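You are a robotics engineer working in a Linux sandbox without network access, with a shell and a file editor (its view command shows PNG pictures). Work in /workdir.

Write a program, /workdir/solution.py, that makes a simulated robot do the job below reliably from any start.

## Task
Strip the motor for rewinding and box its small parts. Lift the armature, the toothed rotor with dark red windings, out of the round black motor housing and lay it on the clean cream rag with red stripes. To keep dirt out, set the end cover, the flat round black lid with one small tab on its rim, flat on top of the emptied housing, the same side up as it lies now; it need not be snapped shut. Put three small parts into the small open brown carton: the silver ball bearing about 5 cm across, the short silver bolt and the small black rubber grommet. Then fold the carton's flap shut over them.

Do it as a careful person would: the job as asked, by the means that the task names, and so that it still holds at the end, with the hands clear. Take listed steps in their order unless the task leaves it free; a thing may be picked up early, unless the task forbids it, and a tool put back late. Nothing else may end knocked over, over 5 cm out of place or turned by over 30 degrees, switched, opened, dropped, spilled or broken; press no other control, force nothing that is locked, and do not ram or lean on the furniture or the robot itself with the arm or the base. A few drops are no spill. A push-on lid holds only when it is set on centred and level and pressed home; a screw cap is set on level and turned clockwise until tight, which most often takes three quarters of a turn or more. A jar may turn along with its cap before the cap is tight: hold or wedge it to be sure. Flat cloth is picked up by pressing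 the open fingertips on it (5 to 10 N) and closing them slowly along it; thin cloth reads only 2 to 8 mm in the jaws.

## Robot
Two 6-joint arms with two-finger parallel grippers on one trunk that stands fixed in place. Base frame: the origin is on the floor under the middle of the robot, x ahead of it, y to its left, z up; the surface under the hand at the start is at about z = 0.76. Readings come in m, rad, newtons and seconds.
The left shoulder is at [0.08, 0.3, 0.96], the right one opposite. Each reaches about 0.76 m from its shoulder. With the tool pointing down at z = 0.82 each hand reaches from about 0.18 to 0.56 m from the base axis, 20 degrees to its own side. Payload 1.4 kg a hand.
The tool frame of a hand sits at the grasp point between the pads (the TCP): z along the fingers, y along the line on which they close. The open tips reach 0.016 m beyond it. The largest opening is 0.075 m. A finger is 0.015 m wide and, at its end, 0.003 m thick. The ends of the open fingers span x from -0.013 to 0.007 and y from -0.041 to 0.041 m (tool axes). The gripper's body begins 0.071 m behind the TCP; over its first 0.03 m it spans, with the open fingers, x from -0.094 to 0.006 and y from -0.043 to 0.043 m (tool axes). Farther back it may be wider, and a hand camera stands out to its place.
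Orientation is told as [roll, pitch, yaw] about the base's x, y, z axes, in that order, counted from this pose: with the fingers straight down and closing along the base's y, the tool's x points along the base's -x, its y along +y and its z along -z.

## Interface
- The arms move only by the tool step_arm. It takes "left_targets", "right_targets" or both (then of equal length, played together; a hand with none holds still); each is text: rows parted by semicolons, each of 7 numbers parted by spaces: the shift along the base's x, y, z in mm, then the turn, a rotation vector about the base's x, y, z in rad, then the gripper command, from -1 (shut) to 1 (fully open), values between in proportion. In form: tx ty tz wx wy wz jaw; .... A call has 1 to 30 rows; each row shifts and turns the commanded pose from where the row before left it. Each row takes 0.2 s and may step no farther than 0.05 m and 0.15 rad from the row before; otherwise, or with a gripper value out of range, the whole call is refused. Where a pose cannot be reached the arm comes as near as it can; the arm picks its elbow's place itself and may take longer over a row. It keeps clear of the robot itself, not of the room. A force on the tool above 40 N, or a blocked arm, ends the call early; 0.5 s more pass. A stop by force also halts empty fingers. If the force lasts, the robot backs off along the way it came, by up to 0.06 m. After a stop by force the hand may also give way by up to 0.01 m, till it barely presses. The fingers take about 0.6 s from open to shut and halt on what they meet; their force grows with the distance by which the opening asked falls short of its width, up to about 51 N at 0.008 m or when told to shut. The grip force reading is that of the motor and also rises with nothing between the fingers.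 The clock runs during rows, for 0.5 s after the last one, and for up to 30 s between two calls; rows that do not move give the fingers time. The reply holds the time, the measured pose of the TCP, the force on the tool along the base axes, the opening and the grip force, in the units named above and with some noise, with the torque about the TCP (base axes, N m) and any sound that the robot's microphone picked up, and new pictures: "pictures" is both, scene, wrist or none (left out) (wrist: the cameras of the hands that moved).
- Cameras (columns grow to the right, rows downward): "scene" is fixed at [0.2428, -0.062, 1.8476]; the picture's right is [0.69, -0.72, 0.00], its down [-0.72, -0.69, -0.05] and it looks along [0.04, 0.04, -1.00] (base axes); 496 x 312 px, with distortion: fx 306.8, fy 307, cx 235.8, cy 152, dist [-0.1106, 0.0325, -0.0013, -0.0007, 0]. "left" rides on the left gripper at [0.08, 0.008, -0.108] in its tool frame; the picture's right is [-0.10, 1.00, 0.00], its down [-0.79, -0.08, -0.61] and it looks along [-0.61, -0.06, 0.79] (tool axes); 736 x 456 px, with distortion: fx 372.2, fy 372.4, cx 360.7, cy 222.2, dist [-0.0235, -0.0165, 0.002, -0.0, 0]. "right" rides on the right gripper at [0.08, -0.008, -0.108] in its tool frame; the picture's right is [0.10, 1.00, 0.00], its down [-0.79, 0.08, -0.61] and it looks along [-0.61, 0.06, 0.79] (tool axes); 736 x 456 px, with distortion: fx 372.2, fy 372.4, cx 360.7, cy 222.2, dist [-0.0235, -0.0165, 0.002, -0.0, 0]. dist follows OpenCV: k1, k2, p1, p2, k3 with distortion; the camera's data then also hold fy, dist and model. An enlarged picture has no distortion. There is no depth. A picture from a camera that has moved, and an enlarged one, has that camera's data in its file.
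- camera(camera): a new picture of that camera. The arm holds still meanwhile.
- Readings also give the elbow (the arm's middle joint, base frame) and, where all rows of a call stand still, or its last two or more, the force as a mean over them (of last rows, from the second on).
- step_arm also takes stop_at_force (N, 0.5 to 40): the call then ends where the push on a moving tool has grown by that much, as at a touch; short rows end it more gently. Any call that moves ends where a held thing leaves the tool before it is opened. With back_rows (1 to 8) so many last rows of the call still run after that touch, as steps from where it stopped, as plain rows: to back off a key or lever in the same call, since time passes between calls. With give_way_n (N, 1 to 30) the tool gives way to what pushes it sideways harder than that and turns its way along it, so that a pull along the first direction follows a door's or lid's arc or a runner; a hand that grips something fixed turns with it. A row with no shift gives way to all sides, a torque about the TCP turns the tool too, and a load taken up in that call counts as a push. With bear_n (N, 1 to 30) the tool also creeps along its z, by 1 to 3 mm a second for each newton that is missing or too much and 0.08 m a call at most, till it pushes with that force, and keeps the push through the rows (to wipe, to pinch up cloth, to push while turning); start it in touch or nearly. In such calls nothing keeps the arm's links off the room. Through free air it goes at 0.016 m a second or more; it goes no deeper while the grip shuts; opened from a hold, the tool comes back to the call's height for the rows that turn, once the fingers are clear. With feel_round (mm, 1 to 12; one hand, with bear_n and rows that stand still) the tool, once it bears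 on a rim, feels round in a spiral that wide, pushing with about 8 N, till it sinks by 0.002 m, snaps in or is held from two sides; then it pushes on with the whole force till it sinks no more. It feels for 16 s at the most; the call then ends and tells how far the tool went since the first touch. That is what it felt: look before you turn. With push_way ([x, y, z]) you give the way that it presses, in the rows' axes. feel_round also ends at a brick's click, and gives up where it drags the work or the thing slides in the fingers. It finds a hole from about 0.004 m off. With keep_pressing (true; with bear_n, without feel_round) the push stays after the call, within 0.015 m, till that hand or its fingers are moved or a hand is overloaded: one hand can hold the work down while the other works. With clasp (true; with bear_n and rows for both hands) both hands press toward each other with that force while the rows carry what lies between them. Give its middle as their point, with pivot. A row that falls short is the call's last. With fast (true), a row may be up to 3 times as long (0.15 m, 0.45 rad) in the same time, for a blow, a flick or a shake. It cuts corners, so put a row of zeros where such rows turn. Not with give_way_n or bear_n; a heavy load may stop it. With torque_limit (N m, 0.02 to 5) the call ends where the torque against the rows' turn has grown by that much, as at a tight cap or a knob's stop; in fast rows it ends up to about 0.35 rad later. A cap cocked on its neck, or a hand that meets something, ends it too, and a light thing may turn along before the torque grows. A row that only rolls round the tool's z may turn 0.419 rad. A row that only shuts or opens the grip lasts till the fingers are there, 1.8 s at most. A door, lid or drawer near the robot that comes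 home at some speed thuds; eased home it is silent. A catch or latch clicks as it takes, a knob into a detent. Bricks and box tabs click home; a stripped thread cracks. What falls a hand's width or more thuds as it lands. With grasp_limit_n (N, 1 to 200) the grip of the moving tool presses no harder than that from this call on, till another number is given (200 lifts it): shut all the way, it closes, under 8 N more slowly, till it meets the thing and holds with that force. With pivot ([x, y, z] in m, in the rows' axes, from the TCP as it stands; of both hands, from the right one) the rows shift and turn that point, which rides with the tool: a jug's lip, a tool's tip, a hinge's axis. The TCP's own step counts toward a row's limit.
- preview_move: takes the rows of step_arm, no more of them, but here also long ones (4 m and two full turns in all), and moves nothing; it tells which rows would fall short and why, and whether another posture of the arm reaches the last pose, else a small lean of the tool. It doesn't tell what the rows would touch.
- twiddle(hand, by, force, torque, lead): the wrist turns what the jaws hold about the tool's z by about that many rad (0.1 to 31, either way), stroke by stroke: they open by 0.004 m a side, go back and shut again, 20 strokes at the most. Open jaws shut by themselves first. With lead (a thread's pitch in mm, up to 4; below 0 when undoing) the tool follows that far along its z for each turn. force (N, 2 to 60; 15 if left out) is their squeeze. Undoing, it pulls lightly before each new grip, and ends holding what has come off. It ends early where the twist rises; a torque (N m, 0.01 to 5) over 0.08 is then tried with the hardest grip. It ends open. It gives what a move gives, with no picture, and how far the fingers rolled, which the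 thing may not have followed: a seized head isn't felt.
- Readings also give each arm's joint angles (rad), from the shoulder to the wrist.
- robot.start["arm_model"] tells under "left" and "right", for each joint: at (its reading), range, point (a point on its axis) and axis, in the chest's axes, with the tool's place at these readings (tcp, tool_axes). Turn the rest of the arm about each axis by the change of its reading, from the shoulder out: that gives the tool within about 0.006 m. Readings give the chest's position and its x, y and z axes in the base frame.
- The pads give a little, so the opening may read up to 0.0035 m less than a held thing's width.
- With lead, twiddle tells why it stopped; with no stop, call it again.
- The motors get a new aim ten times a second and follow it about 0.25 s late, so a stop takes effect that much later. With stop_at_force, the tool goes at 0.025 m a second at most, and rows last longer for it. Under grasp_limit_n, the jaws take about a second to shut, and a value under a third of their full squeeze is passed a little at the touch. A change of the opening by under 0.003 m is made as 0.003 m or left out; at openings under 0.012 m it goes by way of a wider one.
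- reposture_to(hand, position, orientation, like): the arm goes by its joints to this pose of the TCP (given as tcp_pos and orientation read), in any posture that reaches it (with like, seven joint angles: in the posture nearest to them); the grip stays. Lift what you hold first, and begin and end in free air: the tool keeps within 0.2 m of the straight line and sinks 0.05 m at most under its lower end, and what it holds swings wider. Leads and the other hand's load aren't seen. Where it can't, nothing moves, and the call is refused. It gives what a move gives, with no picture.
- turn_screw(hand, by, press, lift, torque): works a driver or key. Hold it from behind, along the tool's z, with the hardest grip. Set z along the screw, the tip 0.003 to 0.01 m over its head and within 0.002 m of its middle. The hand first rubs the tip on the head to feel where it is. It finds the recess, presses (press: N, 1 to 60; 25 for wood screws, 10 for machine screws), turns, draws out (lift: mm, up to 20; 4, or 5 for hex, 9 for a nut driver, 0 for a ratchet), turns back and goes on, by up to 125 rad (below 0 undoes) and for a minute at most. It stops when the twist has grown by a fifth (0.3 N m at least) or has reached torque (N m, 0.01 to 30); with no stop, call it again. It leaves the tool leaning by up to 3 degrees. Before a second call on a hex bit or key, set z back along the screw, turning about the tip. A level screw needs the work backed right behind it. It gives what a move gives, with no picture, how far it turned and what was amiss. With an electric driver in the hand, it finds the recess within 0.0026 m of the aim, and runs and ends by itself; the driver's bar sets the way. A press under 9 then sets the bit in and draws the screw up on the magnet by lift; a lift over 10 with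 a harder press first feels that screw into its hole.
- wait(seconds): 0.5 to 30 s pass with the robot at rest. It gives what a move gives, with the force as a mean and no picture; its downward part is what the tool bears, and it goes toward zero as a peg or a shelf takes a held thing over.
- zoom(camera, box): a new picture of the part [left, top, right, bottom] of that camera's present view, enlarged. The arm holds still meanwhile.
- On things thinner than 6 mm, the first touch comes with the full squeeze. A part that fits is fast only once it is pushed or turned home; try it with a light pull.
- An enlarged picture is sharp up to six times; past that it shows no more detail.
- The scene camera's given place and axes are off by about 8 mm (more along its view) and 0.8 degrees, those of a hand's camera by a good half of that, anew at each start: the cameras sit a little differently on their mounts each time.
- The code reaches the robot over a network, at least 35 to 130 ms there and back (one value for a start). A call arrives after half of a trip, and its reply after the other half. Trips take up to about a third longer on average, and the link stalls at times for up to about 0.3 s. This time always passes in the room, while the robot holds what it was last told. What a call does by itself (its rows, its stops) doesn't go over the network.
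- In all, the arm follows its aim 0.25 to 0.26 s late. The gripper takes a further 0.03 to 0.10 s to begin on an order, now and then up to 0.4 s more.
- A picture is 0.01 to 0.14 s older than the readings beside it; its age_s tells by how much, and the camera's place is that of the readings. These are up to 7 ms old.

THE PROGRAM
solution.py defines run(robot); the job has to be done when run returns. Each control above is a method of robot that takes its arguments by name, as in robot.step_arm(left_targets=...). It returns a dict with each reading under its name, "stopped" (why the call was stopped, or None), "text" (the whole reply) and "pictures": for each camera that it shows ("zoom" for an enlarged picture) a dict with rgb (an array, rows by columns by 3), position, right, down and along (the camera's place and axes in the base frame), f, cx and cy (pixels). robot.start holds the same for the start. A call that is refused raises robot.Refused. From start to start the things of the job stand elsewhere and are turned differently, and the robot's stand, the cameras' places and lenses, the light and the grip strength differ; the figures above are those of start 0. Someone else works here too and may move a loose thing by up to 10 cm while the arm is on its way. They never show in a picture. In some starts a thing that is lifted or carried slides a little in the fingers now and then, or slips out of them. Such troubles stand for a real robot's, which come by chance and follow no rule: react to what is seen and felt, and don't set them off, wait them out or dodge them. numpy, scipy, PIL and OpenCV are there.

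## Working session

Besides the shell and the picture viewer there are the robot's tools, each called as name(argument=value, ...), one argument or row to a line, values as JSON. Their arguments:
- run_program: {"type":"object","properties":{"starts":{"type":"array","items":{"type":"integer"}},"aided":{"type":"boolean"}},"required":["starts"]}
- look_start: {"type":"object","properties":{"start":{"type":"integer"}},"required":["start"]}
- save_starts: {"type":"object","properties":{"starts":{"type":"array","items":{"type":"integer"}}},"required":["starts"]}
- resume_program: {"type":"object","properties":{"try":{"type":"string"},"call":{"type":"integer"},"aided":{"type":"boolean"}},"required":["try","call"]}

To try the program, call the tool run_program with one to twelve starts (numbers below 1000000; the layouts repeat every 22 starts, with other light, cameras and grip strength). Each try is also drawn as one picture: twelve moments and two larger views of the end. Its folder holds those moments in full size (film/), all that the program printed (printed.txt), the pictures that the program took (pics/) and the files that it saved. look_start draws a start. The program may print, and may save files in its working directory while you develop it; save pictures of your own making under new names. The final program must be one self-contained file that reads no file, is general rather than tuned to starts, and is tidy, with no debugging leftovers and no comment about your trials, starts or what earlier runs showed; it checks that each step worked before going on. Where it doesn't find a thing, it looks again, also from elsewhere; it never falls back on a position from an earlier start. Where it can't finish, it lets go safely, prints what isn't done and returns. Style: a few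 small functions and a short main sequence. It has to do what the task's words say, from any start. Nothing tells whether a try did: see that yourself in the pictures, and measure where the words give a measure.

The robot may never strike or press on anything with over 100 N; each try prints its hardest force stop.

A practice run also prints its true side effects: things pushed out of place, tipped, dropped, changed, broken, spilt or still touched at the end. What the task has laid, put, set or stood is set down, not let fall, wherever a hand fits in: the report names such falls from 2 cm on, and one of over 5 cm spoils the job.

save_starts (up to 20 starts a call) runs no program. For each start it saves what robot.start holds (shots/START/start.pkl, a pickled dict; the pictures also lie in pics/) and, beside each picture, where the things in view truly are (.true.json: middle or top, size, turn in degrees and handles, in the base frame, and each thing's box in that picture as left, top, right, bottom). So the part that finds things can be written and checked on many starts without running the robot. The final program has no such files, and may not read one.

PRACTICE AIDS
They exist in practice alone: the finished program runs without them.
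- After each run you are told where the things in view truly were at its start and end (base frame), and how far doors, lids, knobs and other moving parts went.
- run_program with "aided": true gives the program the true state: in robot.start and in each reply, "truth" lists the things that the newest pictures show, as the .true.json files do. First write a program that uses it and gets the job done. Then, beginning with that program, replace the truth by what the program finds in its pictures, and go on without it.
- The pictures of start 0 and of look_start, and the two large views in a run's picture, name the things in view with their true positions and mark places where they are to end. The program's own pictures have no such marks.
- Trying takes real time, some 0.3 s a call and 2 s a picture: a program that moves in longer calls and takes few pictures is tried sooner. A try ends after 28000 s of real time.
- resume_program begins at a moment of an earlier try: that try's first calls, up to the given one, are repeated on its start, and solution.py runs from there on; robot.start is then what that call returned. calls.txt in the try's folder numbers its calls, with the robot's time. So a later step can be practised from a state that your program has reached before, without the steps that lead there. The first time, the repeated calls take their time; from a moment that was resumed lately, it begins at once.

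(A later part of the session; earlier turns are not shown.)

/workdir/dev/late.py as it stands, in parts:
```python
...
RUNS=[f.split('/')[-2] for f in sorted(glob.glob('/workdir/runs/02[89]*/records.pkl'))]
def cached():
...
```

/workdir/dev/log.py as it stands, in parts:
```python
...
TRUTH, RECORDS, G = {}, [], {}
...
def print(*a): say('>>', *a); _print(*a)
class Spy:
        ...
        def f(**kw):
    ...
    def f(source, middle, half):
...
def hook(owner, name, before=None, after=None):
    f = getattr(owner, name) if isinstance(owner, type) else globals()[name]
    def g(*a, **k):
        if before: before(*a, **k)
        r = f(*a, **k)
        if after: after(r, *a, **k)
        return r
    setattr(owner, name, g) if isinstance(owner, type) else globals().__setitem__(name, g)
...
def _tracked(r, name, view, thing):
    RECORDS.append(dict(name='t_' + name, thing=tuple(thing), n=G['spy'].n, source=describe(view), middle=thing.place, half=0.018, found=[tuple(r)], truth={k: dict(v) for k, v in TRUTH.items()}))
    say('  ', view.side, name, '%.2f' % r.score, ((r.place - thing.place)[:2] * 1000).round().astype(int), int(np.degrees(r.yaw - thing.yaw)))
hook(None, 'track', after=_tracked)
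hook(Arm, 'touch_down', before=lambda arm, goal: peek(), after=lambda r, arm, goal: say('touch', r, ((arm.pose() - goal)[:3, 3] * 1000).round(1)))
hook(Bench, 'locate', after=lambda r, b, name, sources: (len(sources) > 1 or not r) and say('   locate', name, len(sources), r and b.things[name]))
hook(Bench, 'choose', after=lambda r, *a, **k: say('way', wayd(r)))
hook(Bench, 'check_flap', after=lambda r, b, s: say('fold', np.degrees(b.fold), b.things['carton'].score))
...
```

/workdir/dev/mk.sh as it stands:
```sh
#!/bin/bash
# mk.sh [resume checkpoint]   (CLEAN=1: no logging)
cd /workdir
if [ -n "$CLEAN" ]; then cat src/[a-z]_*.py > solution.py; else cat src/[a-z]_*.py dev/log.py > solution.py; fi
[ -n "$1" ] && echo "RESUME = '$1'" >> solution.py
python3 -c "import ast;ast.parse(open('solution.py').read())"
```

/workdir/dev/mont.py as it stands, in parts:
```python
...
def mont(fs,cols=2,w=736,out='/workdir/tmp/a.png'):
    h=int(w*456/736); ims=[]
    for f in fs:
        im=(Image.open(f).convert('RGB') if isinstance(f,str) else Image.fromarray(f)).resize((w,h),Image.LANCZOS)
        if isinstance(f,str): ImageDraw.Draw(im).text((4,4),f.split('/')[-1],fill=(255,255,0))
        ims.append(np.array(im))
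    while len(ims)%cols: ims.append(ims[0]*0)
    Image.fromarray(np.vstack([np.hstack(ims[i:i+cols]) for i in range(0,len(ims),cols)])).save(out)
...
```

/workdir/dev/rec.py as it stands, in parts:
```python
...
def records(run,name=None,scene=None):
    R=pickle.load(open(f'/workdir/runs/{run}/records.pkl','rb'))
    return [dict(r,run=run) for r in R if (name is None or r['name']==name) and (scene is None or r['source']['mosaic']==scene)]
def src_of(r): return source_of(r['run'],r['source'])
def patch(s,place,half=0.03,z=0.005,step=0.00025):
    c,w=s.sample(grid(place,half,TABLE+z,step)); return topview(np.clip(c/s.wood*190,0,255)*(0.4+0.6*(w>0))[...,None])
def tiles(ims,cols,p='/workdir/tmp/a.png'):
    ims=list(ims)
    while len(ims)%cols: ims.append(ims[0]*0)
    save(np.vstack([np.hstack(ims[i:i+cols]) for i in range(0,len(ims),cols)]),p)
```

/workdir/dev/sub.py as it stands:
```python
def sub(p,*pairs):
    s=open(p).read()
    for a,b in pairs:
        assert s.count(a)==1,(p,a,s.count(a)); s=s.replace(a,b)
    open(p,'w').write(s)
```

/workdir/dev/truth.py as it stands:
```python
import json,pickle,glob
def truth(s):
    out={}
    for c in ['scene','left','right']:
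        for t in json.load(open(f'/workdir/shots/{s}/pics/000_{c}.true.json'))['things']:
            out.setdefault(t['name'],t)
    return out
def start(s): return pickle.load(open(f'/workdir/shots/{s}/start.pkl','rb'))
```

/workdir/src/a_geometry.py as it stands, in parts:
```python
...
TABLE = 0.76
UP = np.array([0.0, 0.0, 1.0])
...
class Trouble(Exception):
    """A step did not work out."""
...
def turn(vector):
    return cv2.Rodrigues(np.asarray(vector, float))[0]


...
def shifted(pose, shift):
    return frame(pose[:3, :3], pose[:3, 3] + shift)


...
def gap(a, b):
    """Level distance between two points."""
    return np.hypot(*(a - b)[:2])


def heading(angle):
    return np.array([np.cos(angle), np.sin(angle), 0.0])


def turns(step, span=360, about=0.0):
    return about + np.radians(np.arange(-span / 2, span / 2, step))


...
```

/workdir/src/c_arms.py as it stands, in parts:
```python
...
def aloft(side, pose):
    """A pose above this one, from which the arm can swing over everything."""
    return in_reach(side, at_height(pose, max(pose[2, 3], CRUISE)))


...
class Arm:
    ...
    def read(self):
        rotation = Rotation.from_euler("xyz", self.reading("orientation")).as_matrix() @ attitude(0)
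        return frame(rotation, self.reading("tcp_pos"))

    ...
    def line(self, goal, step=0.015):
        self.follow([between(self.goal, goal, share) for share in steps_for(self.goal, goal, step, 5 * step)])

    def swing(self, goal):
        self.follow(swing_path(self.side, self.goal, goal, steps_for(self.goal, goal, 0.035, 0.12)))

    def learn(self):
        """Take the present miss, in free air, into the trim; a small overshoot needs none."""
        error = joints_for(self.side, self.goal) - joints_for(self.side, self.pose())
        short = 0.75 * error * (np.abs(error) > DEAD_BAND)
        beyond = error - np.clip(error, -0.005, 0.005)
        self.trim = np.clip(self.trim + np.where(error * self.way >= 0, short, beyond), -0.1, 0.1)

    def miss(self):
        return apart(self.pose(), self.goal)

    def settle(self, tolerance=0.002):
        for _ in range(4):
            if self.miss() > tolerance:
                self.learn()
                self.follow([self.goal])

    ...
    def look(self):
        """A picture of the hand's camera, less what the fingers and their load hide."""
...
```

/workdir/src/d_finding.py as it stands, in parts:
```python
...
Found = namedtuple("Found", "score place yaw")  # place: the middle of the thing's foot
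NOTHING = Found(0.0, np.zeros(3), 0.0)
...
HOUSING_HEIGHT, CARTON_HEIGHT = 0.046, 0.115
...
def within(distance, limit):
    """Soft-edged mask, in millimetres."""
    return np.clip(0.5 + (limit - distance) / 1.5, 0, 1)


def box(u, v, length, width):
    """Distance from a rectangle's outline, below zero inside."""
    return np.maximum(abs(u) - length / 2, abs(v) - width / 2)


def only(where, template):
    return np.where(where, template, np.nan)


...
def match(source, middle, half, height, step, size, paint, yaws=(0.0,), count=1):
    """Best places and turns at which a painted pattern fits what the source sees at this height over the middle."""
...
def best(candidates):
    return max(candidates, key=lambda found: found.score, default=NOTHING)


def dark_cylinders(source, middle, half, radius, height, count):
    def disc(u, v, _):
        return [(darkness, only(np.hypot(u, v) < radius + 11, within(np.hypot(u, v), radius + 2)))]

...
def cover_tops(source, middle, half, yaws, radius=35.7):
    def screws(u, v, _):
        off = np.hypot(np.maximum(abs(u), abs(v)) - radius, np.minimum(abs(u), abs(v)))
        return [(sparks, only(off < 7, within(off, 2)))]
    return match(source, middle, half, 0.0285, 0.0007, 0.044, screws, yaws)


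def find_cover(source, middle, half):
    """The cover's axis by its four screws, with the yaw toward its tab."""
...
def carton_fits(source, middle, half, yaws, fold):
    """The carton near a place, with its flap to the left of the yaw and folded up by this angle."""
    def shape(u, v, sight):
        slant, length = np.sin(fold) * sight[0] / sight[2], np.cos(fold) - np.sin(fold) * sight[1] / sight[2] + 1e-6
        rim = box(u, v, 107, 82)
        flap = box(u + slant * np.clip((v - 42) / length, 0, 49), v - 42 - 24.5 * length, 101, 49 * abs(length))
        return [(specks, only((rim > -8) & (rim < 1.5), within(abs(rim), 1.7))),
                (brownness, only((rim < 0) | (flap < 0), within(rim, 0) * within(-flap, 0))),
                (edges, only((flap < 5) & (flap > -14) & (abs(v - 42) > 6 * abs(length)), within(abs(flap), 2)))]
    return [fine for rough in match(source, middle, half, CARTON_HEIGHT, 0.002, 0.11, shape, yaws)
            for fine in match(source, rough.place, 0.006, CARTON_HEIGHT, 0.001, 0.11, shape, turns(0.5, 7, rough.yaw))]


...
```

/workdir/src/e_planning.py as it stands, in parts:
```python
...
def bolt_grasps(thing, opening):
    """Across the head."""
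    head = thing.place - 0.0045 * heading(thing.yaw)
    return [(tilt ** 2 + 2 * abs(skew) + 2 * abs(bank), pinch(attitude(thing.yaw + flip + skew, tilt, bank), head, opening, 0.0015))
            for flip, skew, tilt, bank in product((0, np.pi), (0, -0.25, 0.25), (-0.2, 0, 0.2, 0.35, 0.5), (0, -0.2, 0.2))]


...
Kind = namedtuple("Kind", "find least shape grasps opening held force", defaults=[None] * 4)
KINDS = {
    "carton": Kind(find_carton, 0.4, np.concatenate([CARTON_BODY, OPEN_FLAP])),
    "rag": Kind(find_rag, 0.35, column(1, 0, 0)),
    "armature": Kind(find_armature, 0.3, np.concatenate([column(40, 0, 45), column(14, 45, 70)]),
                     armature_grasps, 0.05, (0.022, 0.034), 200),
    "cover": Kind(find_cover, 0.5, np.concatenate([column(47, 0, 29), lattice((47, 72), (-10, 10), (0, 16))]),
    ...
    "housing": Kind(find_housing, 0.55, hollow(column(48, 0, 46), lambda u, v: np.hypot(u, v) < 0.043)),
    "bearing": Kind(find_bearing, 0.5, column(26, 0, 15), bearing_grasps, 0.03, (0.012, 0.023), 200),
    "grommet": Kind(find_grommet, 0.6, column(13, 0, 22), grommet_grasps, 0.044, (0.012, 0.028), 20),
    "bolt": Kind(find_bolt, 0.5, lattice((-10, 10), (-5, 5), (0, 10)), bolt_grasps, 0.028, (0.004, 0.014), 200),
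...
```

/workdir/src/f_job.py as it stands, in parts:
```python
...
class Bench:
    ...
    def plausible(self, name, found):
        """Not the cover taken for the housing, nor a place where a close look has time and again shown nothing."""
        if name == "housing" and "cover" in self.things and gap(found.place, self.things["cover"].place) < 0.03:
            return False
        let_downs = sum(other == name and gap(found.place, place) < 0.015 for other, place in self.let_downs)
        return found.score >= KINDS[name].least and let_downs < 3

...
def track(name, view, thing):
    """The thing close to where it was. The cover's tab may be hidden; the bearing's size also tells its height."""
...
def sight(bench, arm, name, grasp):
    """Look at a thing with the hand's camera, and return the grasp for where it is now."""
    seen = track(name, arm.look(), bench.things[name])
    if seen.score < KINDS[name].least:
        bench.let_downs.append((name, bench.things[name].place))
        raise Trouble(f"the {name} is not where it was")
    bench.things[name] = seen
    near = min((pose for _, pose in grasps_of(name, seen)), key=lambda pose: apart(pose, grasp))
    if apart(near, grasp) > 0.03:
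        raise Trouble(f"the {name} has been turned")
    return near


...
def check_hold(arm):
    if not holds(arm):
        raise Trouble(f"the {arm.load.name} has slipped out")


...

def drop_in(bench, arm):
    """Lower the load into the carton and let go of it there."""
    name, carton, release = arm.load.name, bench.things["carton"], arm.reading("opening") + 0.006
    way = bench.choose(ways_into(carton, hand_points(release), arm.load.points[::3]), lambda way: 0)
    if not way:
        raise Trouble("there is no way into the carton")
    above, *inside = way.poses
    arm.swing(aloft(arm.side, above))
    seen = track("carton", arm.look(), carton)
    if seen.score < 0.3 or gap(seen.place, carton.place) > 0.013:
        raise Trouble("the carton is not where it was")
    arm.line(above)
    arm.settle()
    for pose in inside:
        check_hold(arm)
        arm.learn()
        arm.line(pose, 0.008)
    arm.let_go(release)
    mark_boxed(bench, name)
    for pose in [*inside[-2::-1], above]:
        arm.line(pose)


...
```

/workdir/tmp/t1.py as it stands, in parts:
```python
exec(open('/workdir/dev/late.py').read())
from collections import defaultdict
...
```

```bash
cd /workdir; sed -n 20,44p runs/029_start14/log.txt | cut -c1-200; cat > tmp/c7.py <<'EOF'
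exec(open('/workdir/dev/late.py').read())
ims=[]
for run in RUNS:
    R=[r for r in records(run,'cover',True) if r['middle'][2]>TABLE+0.02]
    if not R: continue
    r=R[0]; s=src_of(r); m=r['middle']
    d=best(dark_cylinders(s,m,r['half'],47,29,4)); t=best(cover_tops(s,m,0.02,turns(1.5,90))); f=best(find_cover(s,m,r['half']))
    def tab(u, v, _):
        return [(darkness, only((np.hypot(u, v) > 58) & (box(u - 64, v, 28, 38) < 0), within(box(u - 60, v, 24, 21), 0)))]
    sd=sorted([best(match(s,t.place,0.007,0.016,0.001,0.082,tab,[y])).score for y in turns(90,about=t.yaw)])[::-1]
    print(run,'disc %.2f'%d.score,((d.place-t.place)[:2]*1000).round(),'top %.2f'%t.score,((t.place-m)[:2]*1000).round(1),'tab',np.round(sd,2),'all %.2f'%f.score)
    im=patch(s,m,0.09,0.075,0.0008).astype(np.uint8).copy(); cv2.putText(im,run,(3,14),0,0.5,(255,0,0),1); ims.append(im)
tiles(ims,6)
EOF
python3 tmp/c7.py
```

```text
[120  169] == STEP 2 set the cover on the housing
[121  169] way left cost 0.29 slope 0.50 detail 0.0 joints [-0.8   0.8   1.53  0.58 -0.44  1.06]
[121  169] PICK cover
[125  186]    left cover 0.77 [-1  0] 0
[127  188]    left cover 0.77 [0 0] 0
[131  195] jaws 0 -> 0.0196 57.3 miss [ 0.3 -0.5 -1.1] [-0.1  0.2  0. ]
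[138  203]    ~ cover [388, -7, 774, 162.0, 0, 0] -> [425, 171, 848, 162.0, 0, None]
[144  210] touch True [ 1.   0.6 -1.2]
[145  211] jaws 0.036 -> 0.0356 0.0 miss [0.  0.1 1. ] [ 0.1 -0.  -0. ]
[150  222]    ~ cover [425, 171, 848, 162.0, 0, None] -> [425, 171, 820, 162.0, 0, None]
[164  222]    scene cover near []
[164  222]    scene cover all ['0.33 (624,341) -28']
[164  222]    locate cover 1 False
[183  270]    locate cover 9 False
[202  327]    locate cover 18 False
[202  327] >> Setback: the cover is not in sight.
[217  327]    scene cover near []
[217  327]    scene cover all ['0.33 (624,341) -28']
[217  327]    locate cover 1 False
[236  405]    locate cover 9 Found(score=0.6576472403596946, place=array([0.42, 0.18, 0.81]), yaw=np.float64(-1.8849555921538759))
[236  405] == STEP 3 put the bearing, the bolt and the grommet into the carton
[237  405] way right cost 0.00 slope 0.00 detail None joints [1.03 0.98 1.19 0.98 0.   1.37]
[237  405] PICK bearing
[240  420]    right bearing 0.65 [3 0] 0
[243  424]    right bearing 0.34 [-6  1] 0
028_start0 disc 0.68 [-2. -3.] top 0.82 [-0.6  0.1] tab [0.93 0.   0.   0.  ] all 0.68
028_start3 disc 0.64 [-4. -2.] top 0.77 [-1.1 -0.7] tab [0.89 0.68 0.   0.  ] all 0.64
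028_start4 disc 0.78 [ 1. -2.] top 0.78 [ 1.4 -1.2] tab [0.9 0.  0.  0. ] all 0.78
028_start5 disc 0.65 [-3. -2.] top 0.79 [ 0.7 -0.4] tab [0.91 0.   0.   0.  ] all 0.65
029_start1 disc 0.65 [-4. -2.] top 0.79 [-0.6 -0.6] tab [0.89 0.   0.   0.  ] all 0.65
029_start10 disc 0.65 [-3. -2.] top 0.80 [ 1.5 -1.1] tab [0.9 0.  0.  0. ] all 0.65
029_start12 disc 0.62 [-4. -3.] top 0.79 [-3.1 -1.7] tab [0.88 0.   0.   0.  ] all 0.62
029_start14 disc 0.70 [-2. -3.] top 0.78 [ 0.4 -1.2] tab [0.51 0.   0.   0.  ] all 0.00
029_start15 disc 0.62 [-1. -4.] top 0.76 [ 1.7 -1.6] tab [0.85 0.   0.   0.  ] all 0.62
029_start16 disc 0.62 [-2. -4.] top 0.77 [ 0.1 -2.4] tab [0.9 0.  0.  0. ] all 0.62
029_start6 disc 0.56 [-4. -0.] top 0.78 [ 1.4 -2.1] tab [0.88 0.   0.   0.  ] all 0.56
029_start7 disc 0.61 [-2. -5.] top 0.80 [ 1.3 -1. ] tab [0.87 0.   0.   0.  ] all 0.61
```

View /workdir/tmp/a.png

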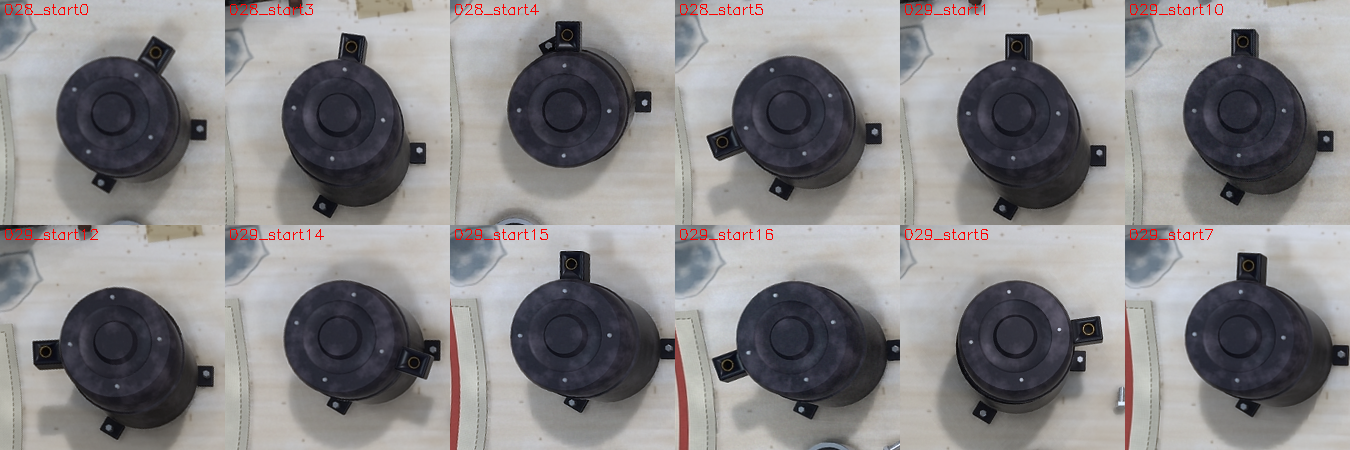

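```bash
cd /workdir; python3 - <<'EOF'
exec(open('dev/sub.py').read())
sub('src/d_finding.py',
('''        return [(darkness, only((np.hypot(u, v) > 58) & (box(u - 64, v, 28, 38) < 0), within(box(u - 60, v, 24, 21), 0)))]
    return [Found(min(disc.score, top.score, side.score + 0.1), top.place, side.yaw)''',
'''        outline, eyelet = box(u - 60, v, 24, 21), np.hypot(u - 60, v)
        return [(darkness, only((np.hypot(u, v) > 58) & (outline < 8), within(outline, 0))),
                (sparks, only(eyelet < 8, within(abs(eyelet - 4.2), 1)))]
    return [Found(min(disc.score + 0.1, top.score, side.score + 0.2), top.place, side.yaw)'''))
sub('src/e_planning.py',('Kind(find_bearing, 0.5,','Kind(find_bearing, 0.68,'))
EOF
cat > tmp/c8.py <<'EOF'
exec(open('/workdir/dev/late.py').read())
def tab(u, v, _):
        outline, eyelet = box(u - 60, v, 24, 21), np.hypot(u - 60, v)
        return [(darkness, only((np.hypot(u, v) > 58) & (outline < 8), within(outline, 0))),
                (sparks, only(eyelet < 8, within(abs(eyelet - 4.2), 1)))]
for run in RUNS:
    R=records(run,'cover',True); o=[]
    for r in [R[0]]+[r for r in R if r['middle'][2]>TABLE+0.02][:1]:
        s=src_of(r); m=r['middle']; F=sorted(find_cover(s,m,r['half']),key=lambda f:-f.score)+[NOTHING]; t=F[0]
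        sd=sorted([best(match(s,t.place,0.007,0.016,0.001,0.082,tab,[y])).score for y in turns(90,about=t.yaw)])[::-1]
        o.append('%.2f/%.2f yaw %d tab %s'%(t.score,F[1].score,np.degrees(t.yaw),np.round(sd[:2],2)))
    print(run,*o)
EOF
cat > tmp/c9.py <<'EOF'
exec(open('/workdir/dev/late.py').read())
MAP=[]
_peak=peak
def peak(s): MAP.append(s.copy()); return _peak(s)
ims=[]
for v in cached():
    if v.name!='carton': continue
    th=v.things['carton']; MAP.clear(); carton_fits(v,th.place,0.05,turns(5,15,th.yaw),0.2); S=MAP[0]; n=len(S)//2
    c=S[n-3:n+4,n-3:n+4].max(); i,j=np.unravel_index(S.argmax(),S.shape)
    far=[S[n+a-3:n+a+4,n+b-3:n+b+4].max() for a,b in (np.round(np.array(x)@turn(-UP*th.yaw)[:2,:2]).astype(int) for x in ((15,0),(-15,0),(0,15),(0,-15)))]
    print(v.run[2:],v.n,v.held[:3],'%.2f'%v.score,'at %.2f best %.2f'%(c,S.max()),(np.array([i-n,j-n])@turn(UP*th.yaw)[:2,:2]*2).round(),np.round(far,2))
EOF
(python3 tmp/c8.py > tmp/o1 & python3 tmp/c9.py > tmp/o2; wait); cat tmp/o1 tmp/o2
```

```text
028_start0 0.81/0.27 yaw -1 tab [0.73 0.  ] 0.78/0.00 yaw -31 tab [0.69 0.  ]
028_start1 0.72/0.27 yaw 0 tab [0.55 0.  ]
028_start2 0.72/0.00 yaw -93 tab [0.52 0.  ]
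028_start3 0.76/0.00 yaw 0 tab [0.62 0.  ] 0.74/0.00 yaw -7 tab [0.63 0.4 ]
028_start4 0.71/0.28 yaw -1 tab [0.63 0.  ] 0.78/0.00 yaw 0 tab [0.62 0.42]
028_start5 0.76/0.27 yaw 81 tab [0.56 0.  ] 0.75/0.00 yaw 111 tab [0.6 0. ]
029_start1 0.72/0.27 yaw 0 tab [0.55 0.  ] 0.75/0.00 yaw 0 tab [0.6 0. ]
029_start10 0.74/0.33 yaw 0 tab [0.6 0. ] 0.75/0.00 yaw 0 tab [0.61 0.4 ]
029_start12 0.76/0.00 yaw 93 tab [0.61 0.  ] 0.72/0.00 yaw 93 tab [0.61 0.  ]
029_start14 0.82/0.29 yaw -109 tab [0.69 0.  ] 0.67/0.00 yaw -108 tab [0.47 0.  ]
029_start15 0.76/0.35 yaw 0 tab [0.58 0.  ] 0.70/0.00 yaw 0 tab [0.5 0. ]
029_start16 0.81/0.00 yaw 79 tab [0.63 0.  ] 0.72/0.00 yaw 109 tab [0.58 0.  ]
029_start2 0.72/0.00 yaw -93 tab [0.52 0.  ]
029_start6 0.71/0.20 yaw -82 tab [0.62 0.  ] 0.66/0.00 yaw -82 tab [0.6 0. ]
029_start7 0.82/0.30 yaw -1 tab [0.62 0.  ] 0.71/0.00 yaw -3 tab [0.6 0. ]
029_start9 0.72/0.00 yaw 1 tab [0.52 0.  ]
8_start0 155 bea 0.60 at 0.41 best 0.49 [ 3. 10.] [0.21 0.32 0.25 0.09]
8_start0 220 bol 0.49 at 0.46 best 0.46 [ 1. -4.] [0.41 0.36 0.25 0.07]
8_start0 264 gro 0.54 at 0.46 best 0.52 [ 9. -5.] [0.47 0.39 0.25 0.14]
8_start3 198 bea 0.50 at 0.38 best 0.38 [-1. -4.] [0.27 0.17 0.22 0.11]
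8_start3 245 bol 0.46 at 0.39 best 0.48 [-16.  -1.] [0.37 0.42 0.22 0.04]
8_start3 291 gro 0.52 at 0.49 best 0.50 [-9. -3.] [0.41 0.41 0.23 0.09]
8_start4 209 bea 0.56 at 0.49 best 0.49 [-1.  6.] [0.27 0.38 0.28 0.18]
8_start4 303 bol 0.50 at 0.44 best 0.47 [-10.   7.] [0.37 0.34 0.24 0.11]
8_start4 397 gro 0.51 at 0.51 best 0.51 [-4. -2.] [0.4  0.4  0.29 0.13]
8_start5 166 bea 0.60 at 0.46 best 0.46 [0. 0.] [0.32 0.22 0.35 0.14]
8_start5 258 bol 0.64 at 0.56 best 0.56 [-4. -1.] [0.34 0.42 0.4  0.2 ]
8_start5 305 gro 0.60 at 0.58 best 0.58 [-4. -1.] [0.39 0.43 0.36 0.08]
9_start1 188 bea 0.00 at 0.42 best 0.44 [8. 9.] [0.28 0.37 0.27 0.13]
9_start1 234 bea 0.53 at 0.41 best 0.43 [4. 9.] [0.35 0.28 0.23 0.1 ]
9_start1 282 bol 0.47 at 0.48 best 0.48 [0. 0.] [0.44 0.43 0.22 0.08]
9_start1 330 gro 0.50 at 0.50 best 0.50 [ 2. -0.] [0.43 0.39 0.22 0.15]
9_start10 183 bea 0.52 at 0.42 best 0.43 [1. 9.] [0.27 0.39 0.26 0.11]
9_start10 274 bol 0.50 at 0.51 best 0.51 [ 2. -1.] [0.45 0.46 0.25 0.1 ]
9_start10 325 gro 0.53 at 0.45 best 0.45 [0. 0.] [0.32 0.3  0.28 0.07]
9_start14 303 bea 0.52 at 0.40 best 0.43 [-6.  8.] [0.3  0.24 0.23 0.08]
9_start14 354 bol 0.49 at 0.47 best 0.47 [-14.   2.] [0.42 0.44 0.22 0.09]
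9_start14 403 gro 0.59 at 0.55 best 0.55 [2. 2.] [0.46 0.5  0.28 0.08]
9_start15 161 bea 0.59 at 0.38 best 0.46 [-8. 10.] [0.29 0.21 0.25 0.17]
9_start15 206 bol 0.51 at 0.50 best 0.50 [-6. -2.] [0.35 0.4  0.2  0.13]
9_start15 251 gro 0.50 at 0.49 best 0.49 [0. 0.] [0.4  0.46 0.19 0.09]
9_start16 163 bea 0.49 at 0.40 best 0.41 [-3.  7.] [0.26 0.36 0.2  0.03]
9_start16 204 bol 0.50 at 0.51 best 0.51 [1. 7.] [0.43 0.44 0.25 0.03]
9_start16 246 gro 0.50 at 0.48 best 0.48 [ 5. -2.] [0.45 0.42 0.26 0.04]
9_start6 291 bea 0.58 at 0.45 best 0.47 [-10.   5.] [0.32 0.32 0.29 0.07]
9_start6 339 bea 0.53 at 0.44 best 0.45 [-20.  -2.] [0.3  0.43 0.31 0.03]
9_start6 433 bol 0.00 at 0.43 best 0.43 [1. 6.] [0.34 0.39 0.26 0.05]
9_start6 531 bol 0.00 at 0.44 best 0.44 [-1.  6.] [0.36 0.39 0.26 0.04]
9_start6 584 bol 0.52 at 0.46 best 0.46 [0. 0.] [0.33 0.36 0.29 0.09]
9_start6 637 gro 0.55 at 0.49 best 0.49 [ 0. -2.] [0.41 0.42 0.28 0.1 ]
9_start7 247 bea 0.60 at 0.46 best 0.51 [-4.  7.] [0.33 0.3  0.31 0.18]
9_start7 297 bol 0.51 at 0.44 best 0.48 [-13.   9.] [0.32 0.37 0.2  0.08]
9_start7 372 gro 0.51 at 0.51 best 0.52 [-12.   1.] [0.4  0.42 0.25 0.1 ]
```

```bash
cd /workdir; sed -n 90,112p runs/029_start6/log.txt | cut -c1-200; grep -h -A5 "PICK bolt" runs/029_start{1,7,10,14,15,16}/log.txt | grep "bolt\|jaws" | cut -c1-120; python3 - <<'EOF'
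exec(open('/workdir/dev/late.py').read())
V=[v for v in cached() if v.run=='029_start6' and v.name=='bolt'][:6]
mont([v.file for v in V],3,460)
EOF
```

```text
[379  450]    right bolt 0.69 [-1  0] 0
[382  453]    right bolt 0.68 [-1  0] -7
[384  456]    right bolt 0.68 [1 1] 7
[386  458]    right bolt 0.70 [-4  2] 0
[390  463] jaws 0 -> 0.0 44.0 miss [1.4 0.9 0.3] [ 0.1 -0.1 -0.2]
[391  463]    ~ bolt [447, 140, 764, -1.0, 8, 0] -> [453, 142, 764, -21.0, 8, None]
[392  465] jaws 0.028 -> 0.0281 0.1 miss [2.6 2.1 0.7] [ 0.4 -0.3 -0.3]
[392  465] >> Setback: the fingers missed the bolt.
[413  475]    scene cover near ['0.56 (0,0) -82']
[414  475] way right cost 0.65 slope 0.28 detail None joints [ 0.98  1.14  0.94  0.82 -0.15 -1.81]
[414  475] PICK bolt
[418  494]    right bolt 0.86 [2 1] 0
[421  497]    right bolt 0.85 [-1  0] 0
[427  504] jaws 0 -> 0.008 56.7 miss [ 1.9  0.1 -0.4] [ 0.3 -0.2 -0.3]
[428  504]    ~ bolt [453, 142, 764, -21.0, 8, 0] -> [455, 143, 766, -16.0, 21, None]
[431  508] way right cost 0.75 slope 0.22 detail None joints [ 0.5   0.35  1.62  0.98  0.11 -0.96]
[433  513]    ~ bolt [455, 143, 766, -16.0, 21, None] -> [425, -124, 929, -90.0, 37, None]
[433  513]    right carton 0.00 [-404  131] 95
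[433  513] >> Setback: the carton is not where it was.
[434  516] jaws 0 -> 0.008 56.6 miss [3.2 0.3 1. ] [-0.4 -0.1 -0.1]
[437  520]    ~ bolt [425, -124, 929, -90.0, 37, None] -> [438, 127, 923, -17.0, 20, None]
[444  530] touch True [ 1.6  3.  -1.1]
[445  530]    ~ bolt [438, 127, 923, -17.0, 20, None] -> [456, 145, 765, -17.0, 20, None]
[266  354] PICK bolt
[269  370]    right bolt 0.75 [ 2 -2] 0
[272  374]    right bolt 0.78 [0 0] 0
[276  380] jaws 0 -> 0.0091 58.0 miss [ 0.3 -0.7  0. ] [-0.1  0.  -0.3]
[282  390]    ~ bolt [394, 71, 764, 155.0, 8, 0] -> [324, -107, 928, -81.0, 7, None]
[281  355] PICK bolt
[285  372]    right bolt 0.69 [0 4] 0
[288  376]    right bolt 0.70 [-1  1] 0
[291  381] jaws 0 -> 0.0095 52.0 miss [-0.6 -0.2  1.9] [0.  0.1 0.1]
[297  391]    ~ bolt [241, 133, 764, -88.0, 8, 0] -> [379, -126, 933, 157.0, 9, None]
[217  269] PICK bolt
[220  281]    left bolt 0.77 [-2 -2] 0
[223  285]    left bolt 0.77 [0 0] 0
[226  289] jaws 0 -> 0.0091 60.3 miss [-2.5 -0.7 -0.6] [ 0.1  0.3 -0.1]
[231  295]    ~ bolt [283, 271, 764, 42.0, 8, 0] -> [341, 44, 789, 42.0, 9, None]
[257  311] PICK bolt
[260  325]    right bolt 0.80 [0 1] 0
[263  328]    right bolt 0.77 [1 0] -7
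[265  331]    right bolt 0.76 [-3  1] 0
[268  335] jaws 0 -> 0.0095 59.7 miss [-1.9  0.8 -0.2] [ 0.   0.4 -0.1]
[337  531] PICK bolt
[340  552]    right bolt 0.74 [ 2 -2] 0
[343  556]    right bolt 0.73 [1 1] -180
[345  558]    right bolt 0.69 [-1  0] 0
[348  563] jaws 0 -> 0.009 57.0 miss [0.  0.4 1.8] [0.1 0.1 0.1]
[189  277] PICK bolt
[192  292]    right bolt 0.84 [1 2] -7
[195  296]    right bolt 0.78 [ 6 -1] 0
[197  299]    right bolt 0.78 [ 3 -2] 0
[200  304] jaws 0 -> 0.008 56.2 miss [ 1.6  2.7 -0.7] [ 0.6 -0.2 -0.2]
[201  304]    ~ bolt [431, 147, 764, -48.0, 8, 0] -> [429, 145, 766, -40.0, 18, None]
[188  275] PICK bolt
[191  291]    right bolt 0.83 [1 2] 0
[194  295]    right bolt 0.84 [-1  2] 0
[198  300] jaws 0 -> 0.0081 55.9 miss [1.9 2.7 3.6] [ 0.4 -0.6  0.1]
[199  300]    ~ bolt [345, 181, 764, -58.0, 8, 0] -> [348, 184, 767, -65.0, 16, None]
```

View /workdir/tmp/a.png

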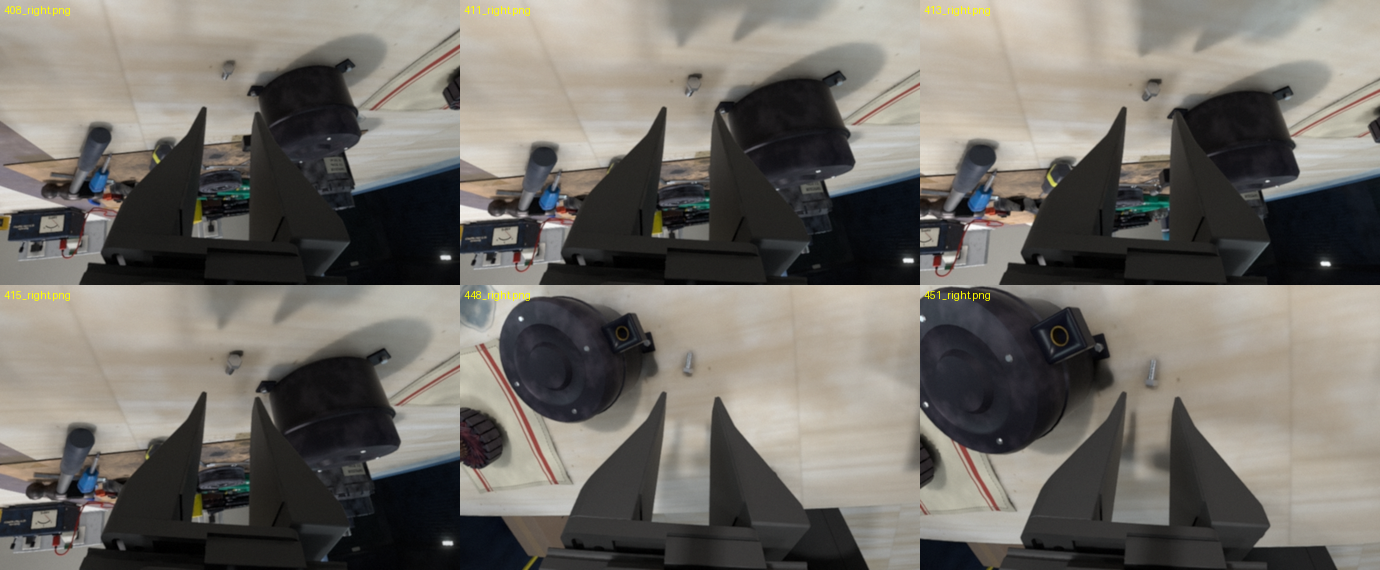

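```bash
cd /workdir; python3 - <<'EOF'
exec(open('dev/sub.py').read())
sub('src/e_planning.py',
('''    """Across the head."""
    head = thing.place - 0.0045 * heading(thing.yaw)''','''    """Across the head and the top of the shank."""
    head = thing.place - 0.002 * heading(thing.yaw)'''),
('head, opening, 0.0015))','head, opening, 0.001))'),
('0.044, (0.012, 0.028), 20)','0.044, (0.012, 0.034), 20)'))
sub('src/d_finding.py',
('''    return [fine for rough in match(source, middle, half, CARTON_HEIGHT, 0.002, 0.11, shape, yaws)
            for fine in match(source, rough.place, 0.006, CARTON_HEIGHT, 0.001, 0.11, shape, turns(0.5, 7, rough.yaw))]''',
'''    return [best([rough, *match(source, rough.place, 0.006, CARTON_HEIGHT, 0.001, 0.11, shape, turns(0.5, 7, rough.yaw))])
            for rough in match(source, middle, half, CARTON_HEIGHT, 0.002, 0.11, shape, yaws)]'''))
sub('src/f_job.py',
('''        """Not the cover taken for the housing, nor a place where a close look has time and again shown nothing."""''',
'''        """Not the cover taken for the housing; and each close look that showed nothing there raises the bar."""'''),
('''        return found.score >= KINDS[name].least and let_downs < 3''','''        return found.score >= KINDS[name].least + 0.04 * let_downs'''),
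('''    if seen.score < KINDS[name].least:
        bench.let''','''    if seen.score < 0.8 * KINDS[name].least:
        bench.let'''),
('''    arm.swing(aloft(arm.side, above))
    seen = track("carton", arm.look(), carton)
    if seen.score < 0.3 or gap(seen.place, carton.place) > 0.013:
        raise Trouble("the carton is not where it was")
    arm.line(above)
    arm.settle()
    for pose in inside:
        check_hold(arm)
        arm.learn()
        arm.line(pose, 0.008)
''','''    arm.swing(aloft(arm.side, shifted(above, 0.045 * above[:3, 0])))
    check_carton(arm, carton)
    arm.line(shifted(above, 0.01 * UP))
    arm.settle()
    for pose in [above, *inside]:
        check_hold(arm)
        arm.learn()
        arm.line(pose, 0.008)
        if arm.miss() > 0.011:
            raise Trouble("the way into the carton is blocked")
'''),
('''def drop_in(bench, arm):''','''def check_carton(arm, carton):
    seen = best(carton_fits(arm.look(), carton.place, 0.04, turns(5, 25, carton.yaw), 0.2))
    if seen.score < 0.3 or gap(seen.place, carton.place) > 0.022:
        raise Trouble("the carton is not where it was")


def drop_in(bench, arm):'''))
sub('dev/log.py',
("hook(None, 'track', after=_tracked)","""hook(None, 'track', after=_tracked)
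def _cf(r, source, middle, half, yaws, fold):
    if not isinstance(source, Mosaic) and half == 0.04: _tracked(best(r), 'carton', source, G['bench'].things['carton'])
hook(None, 'carton_fits', after=_cf)"""))
EOF
dev/mk.sh
```

```text
(no output)
```

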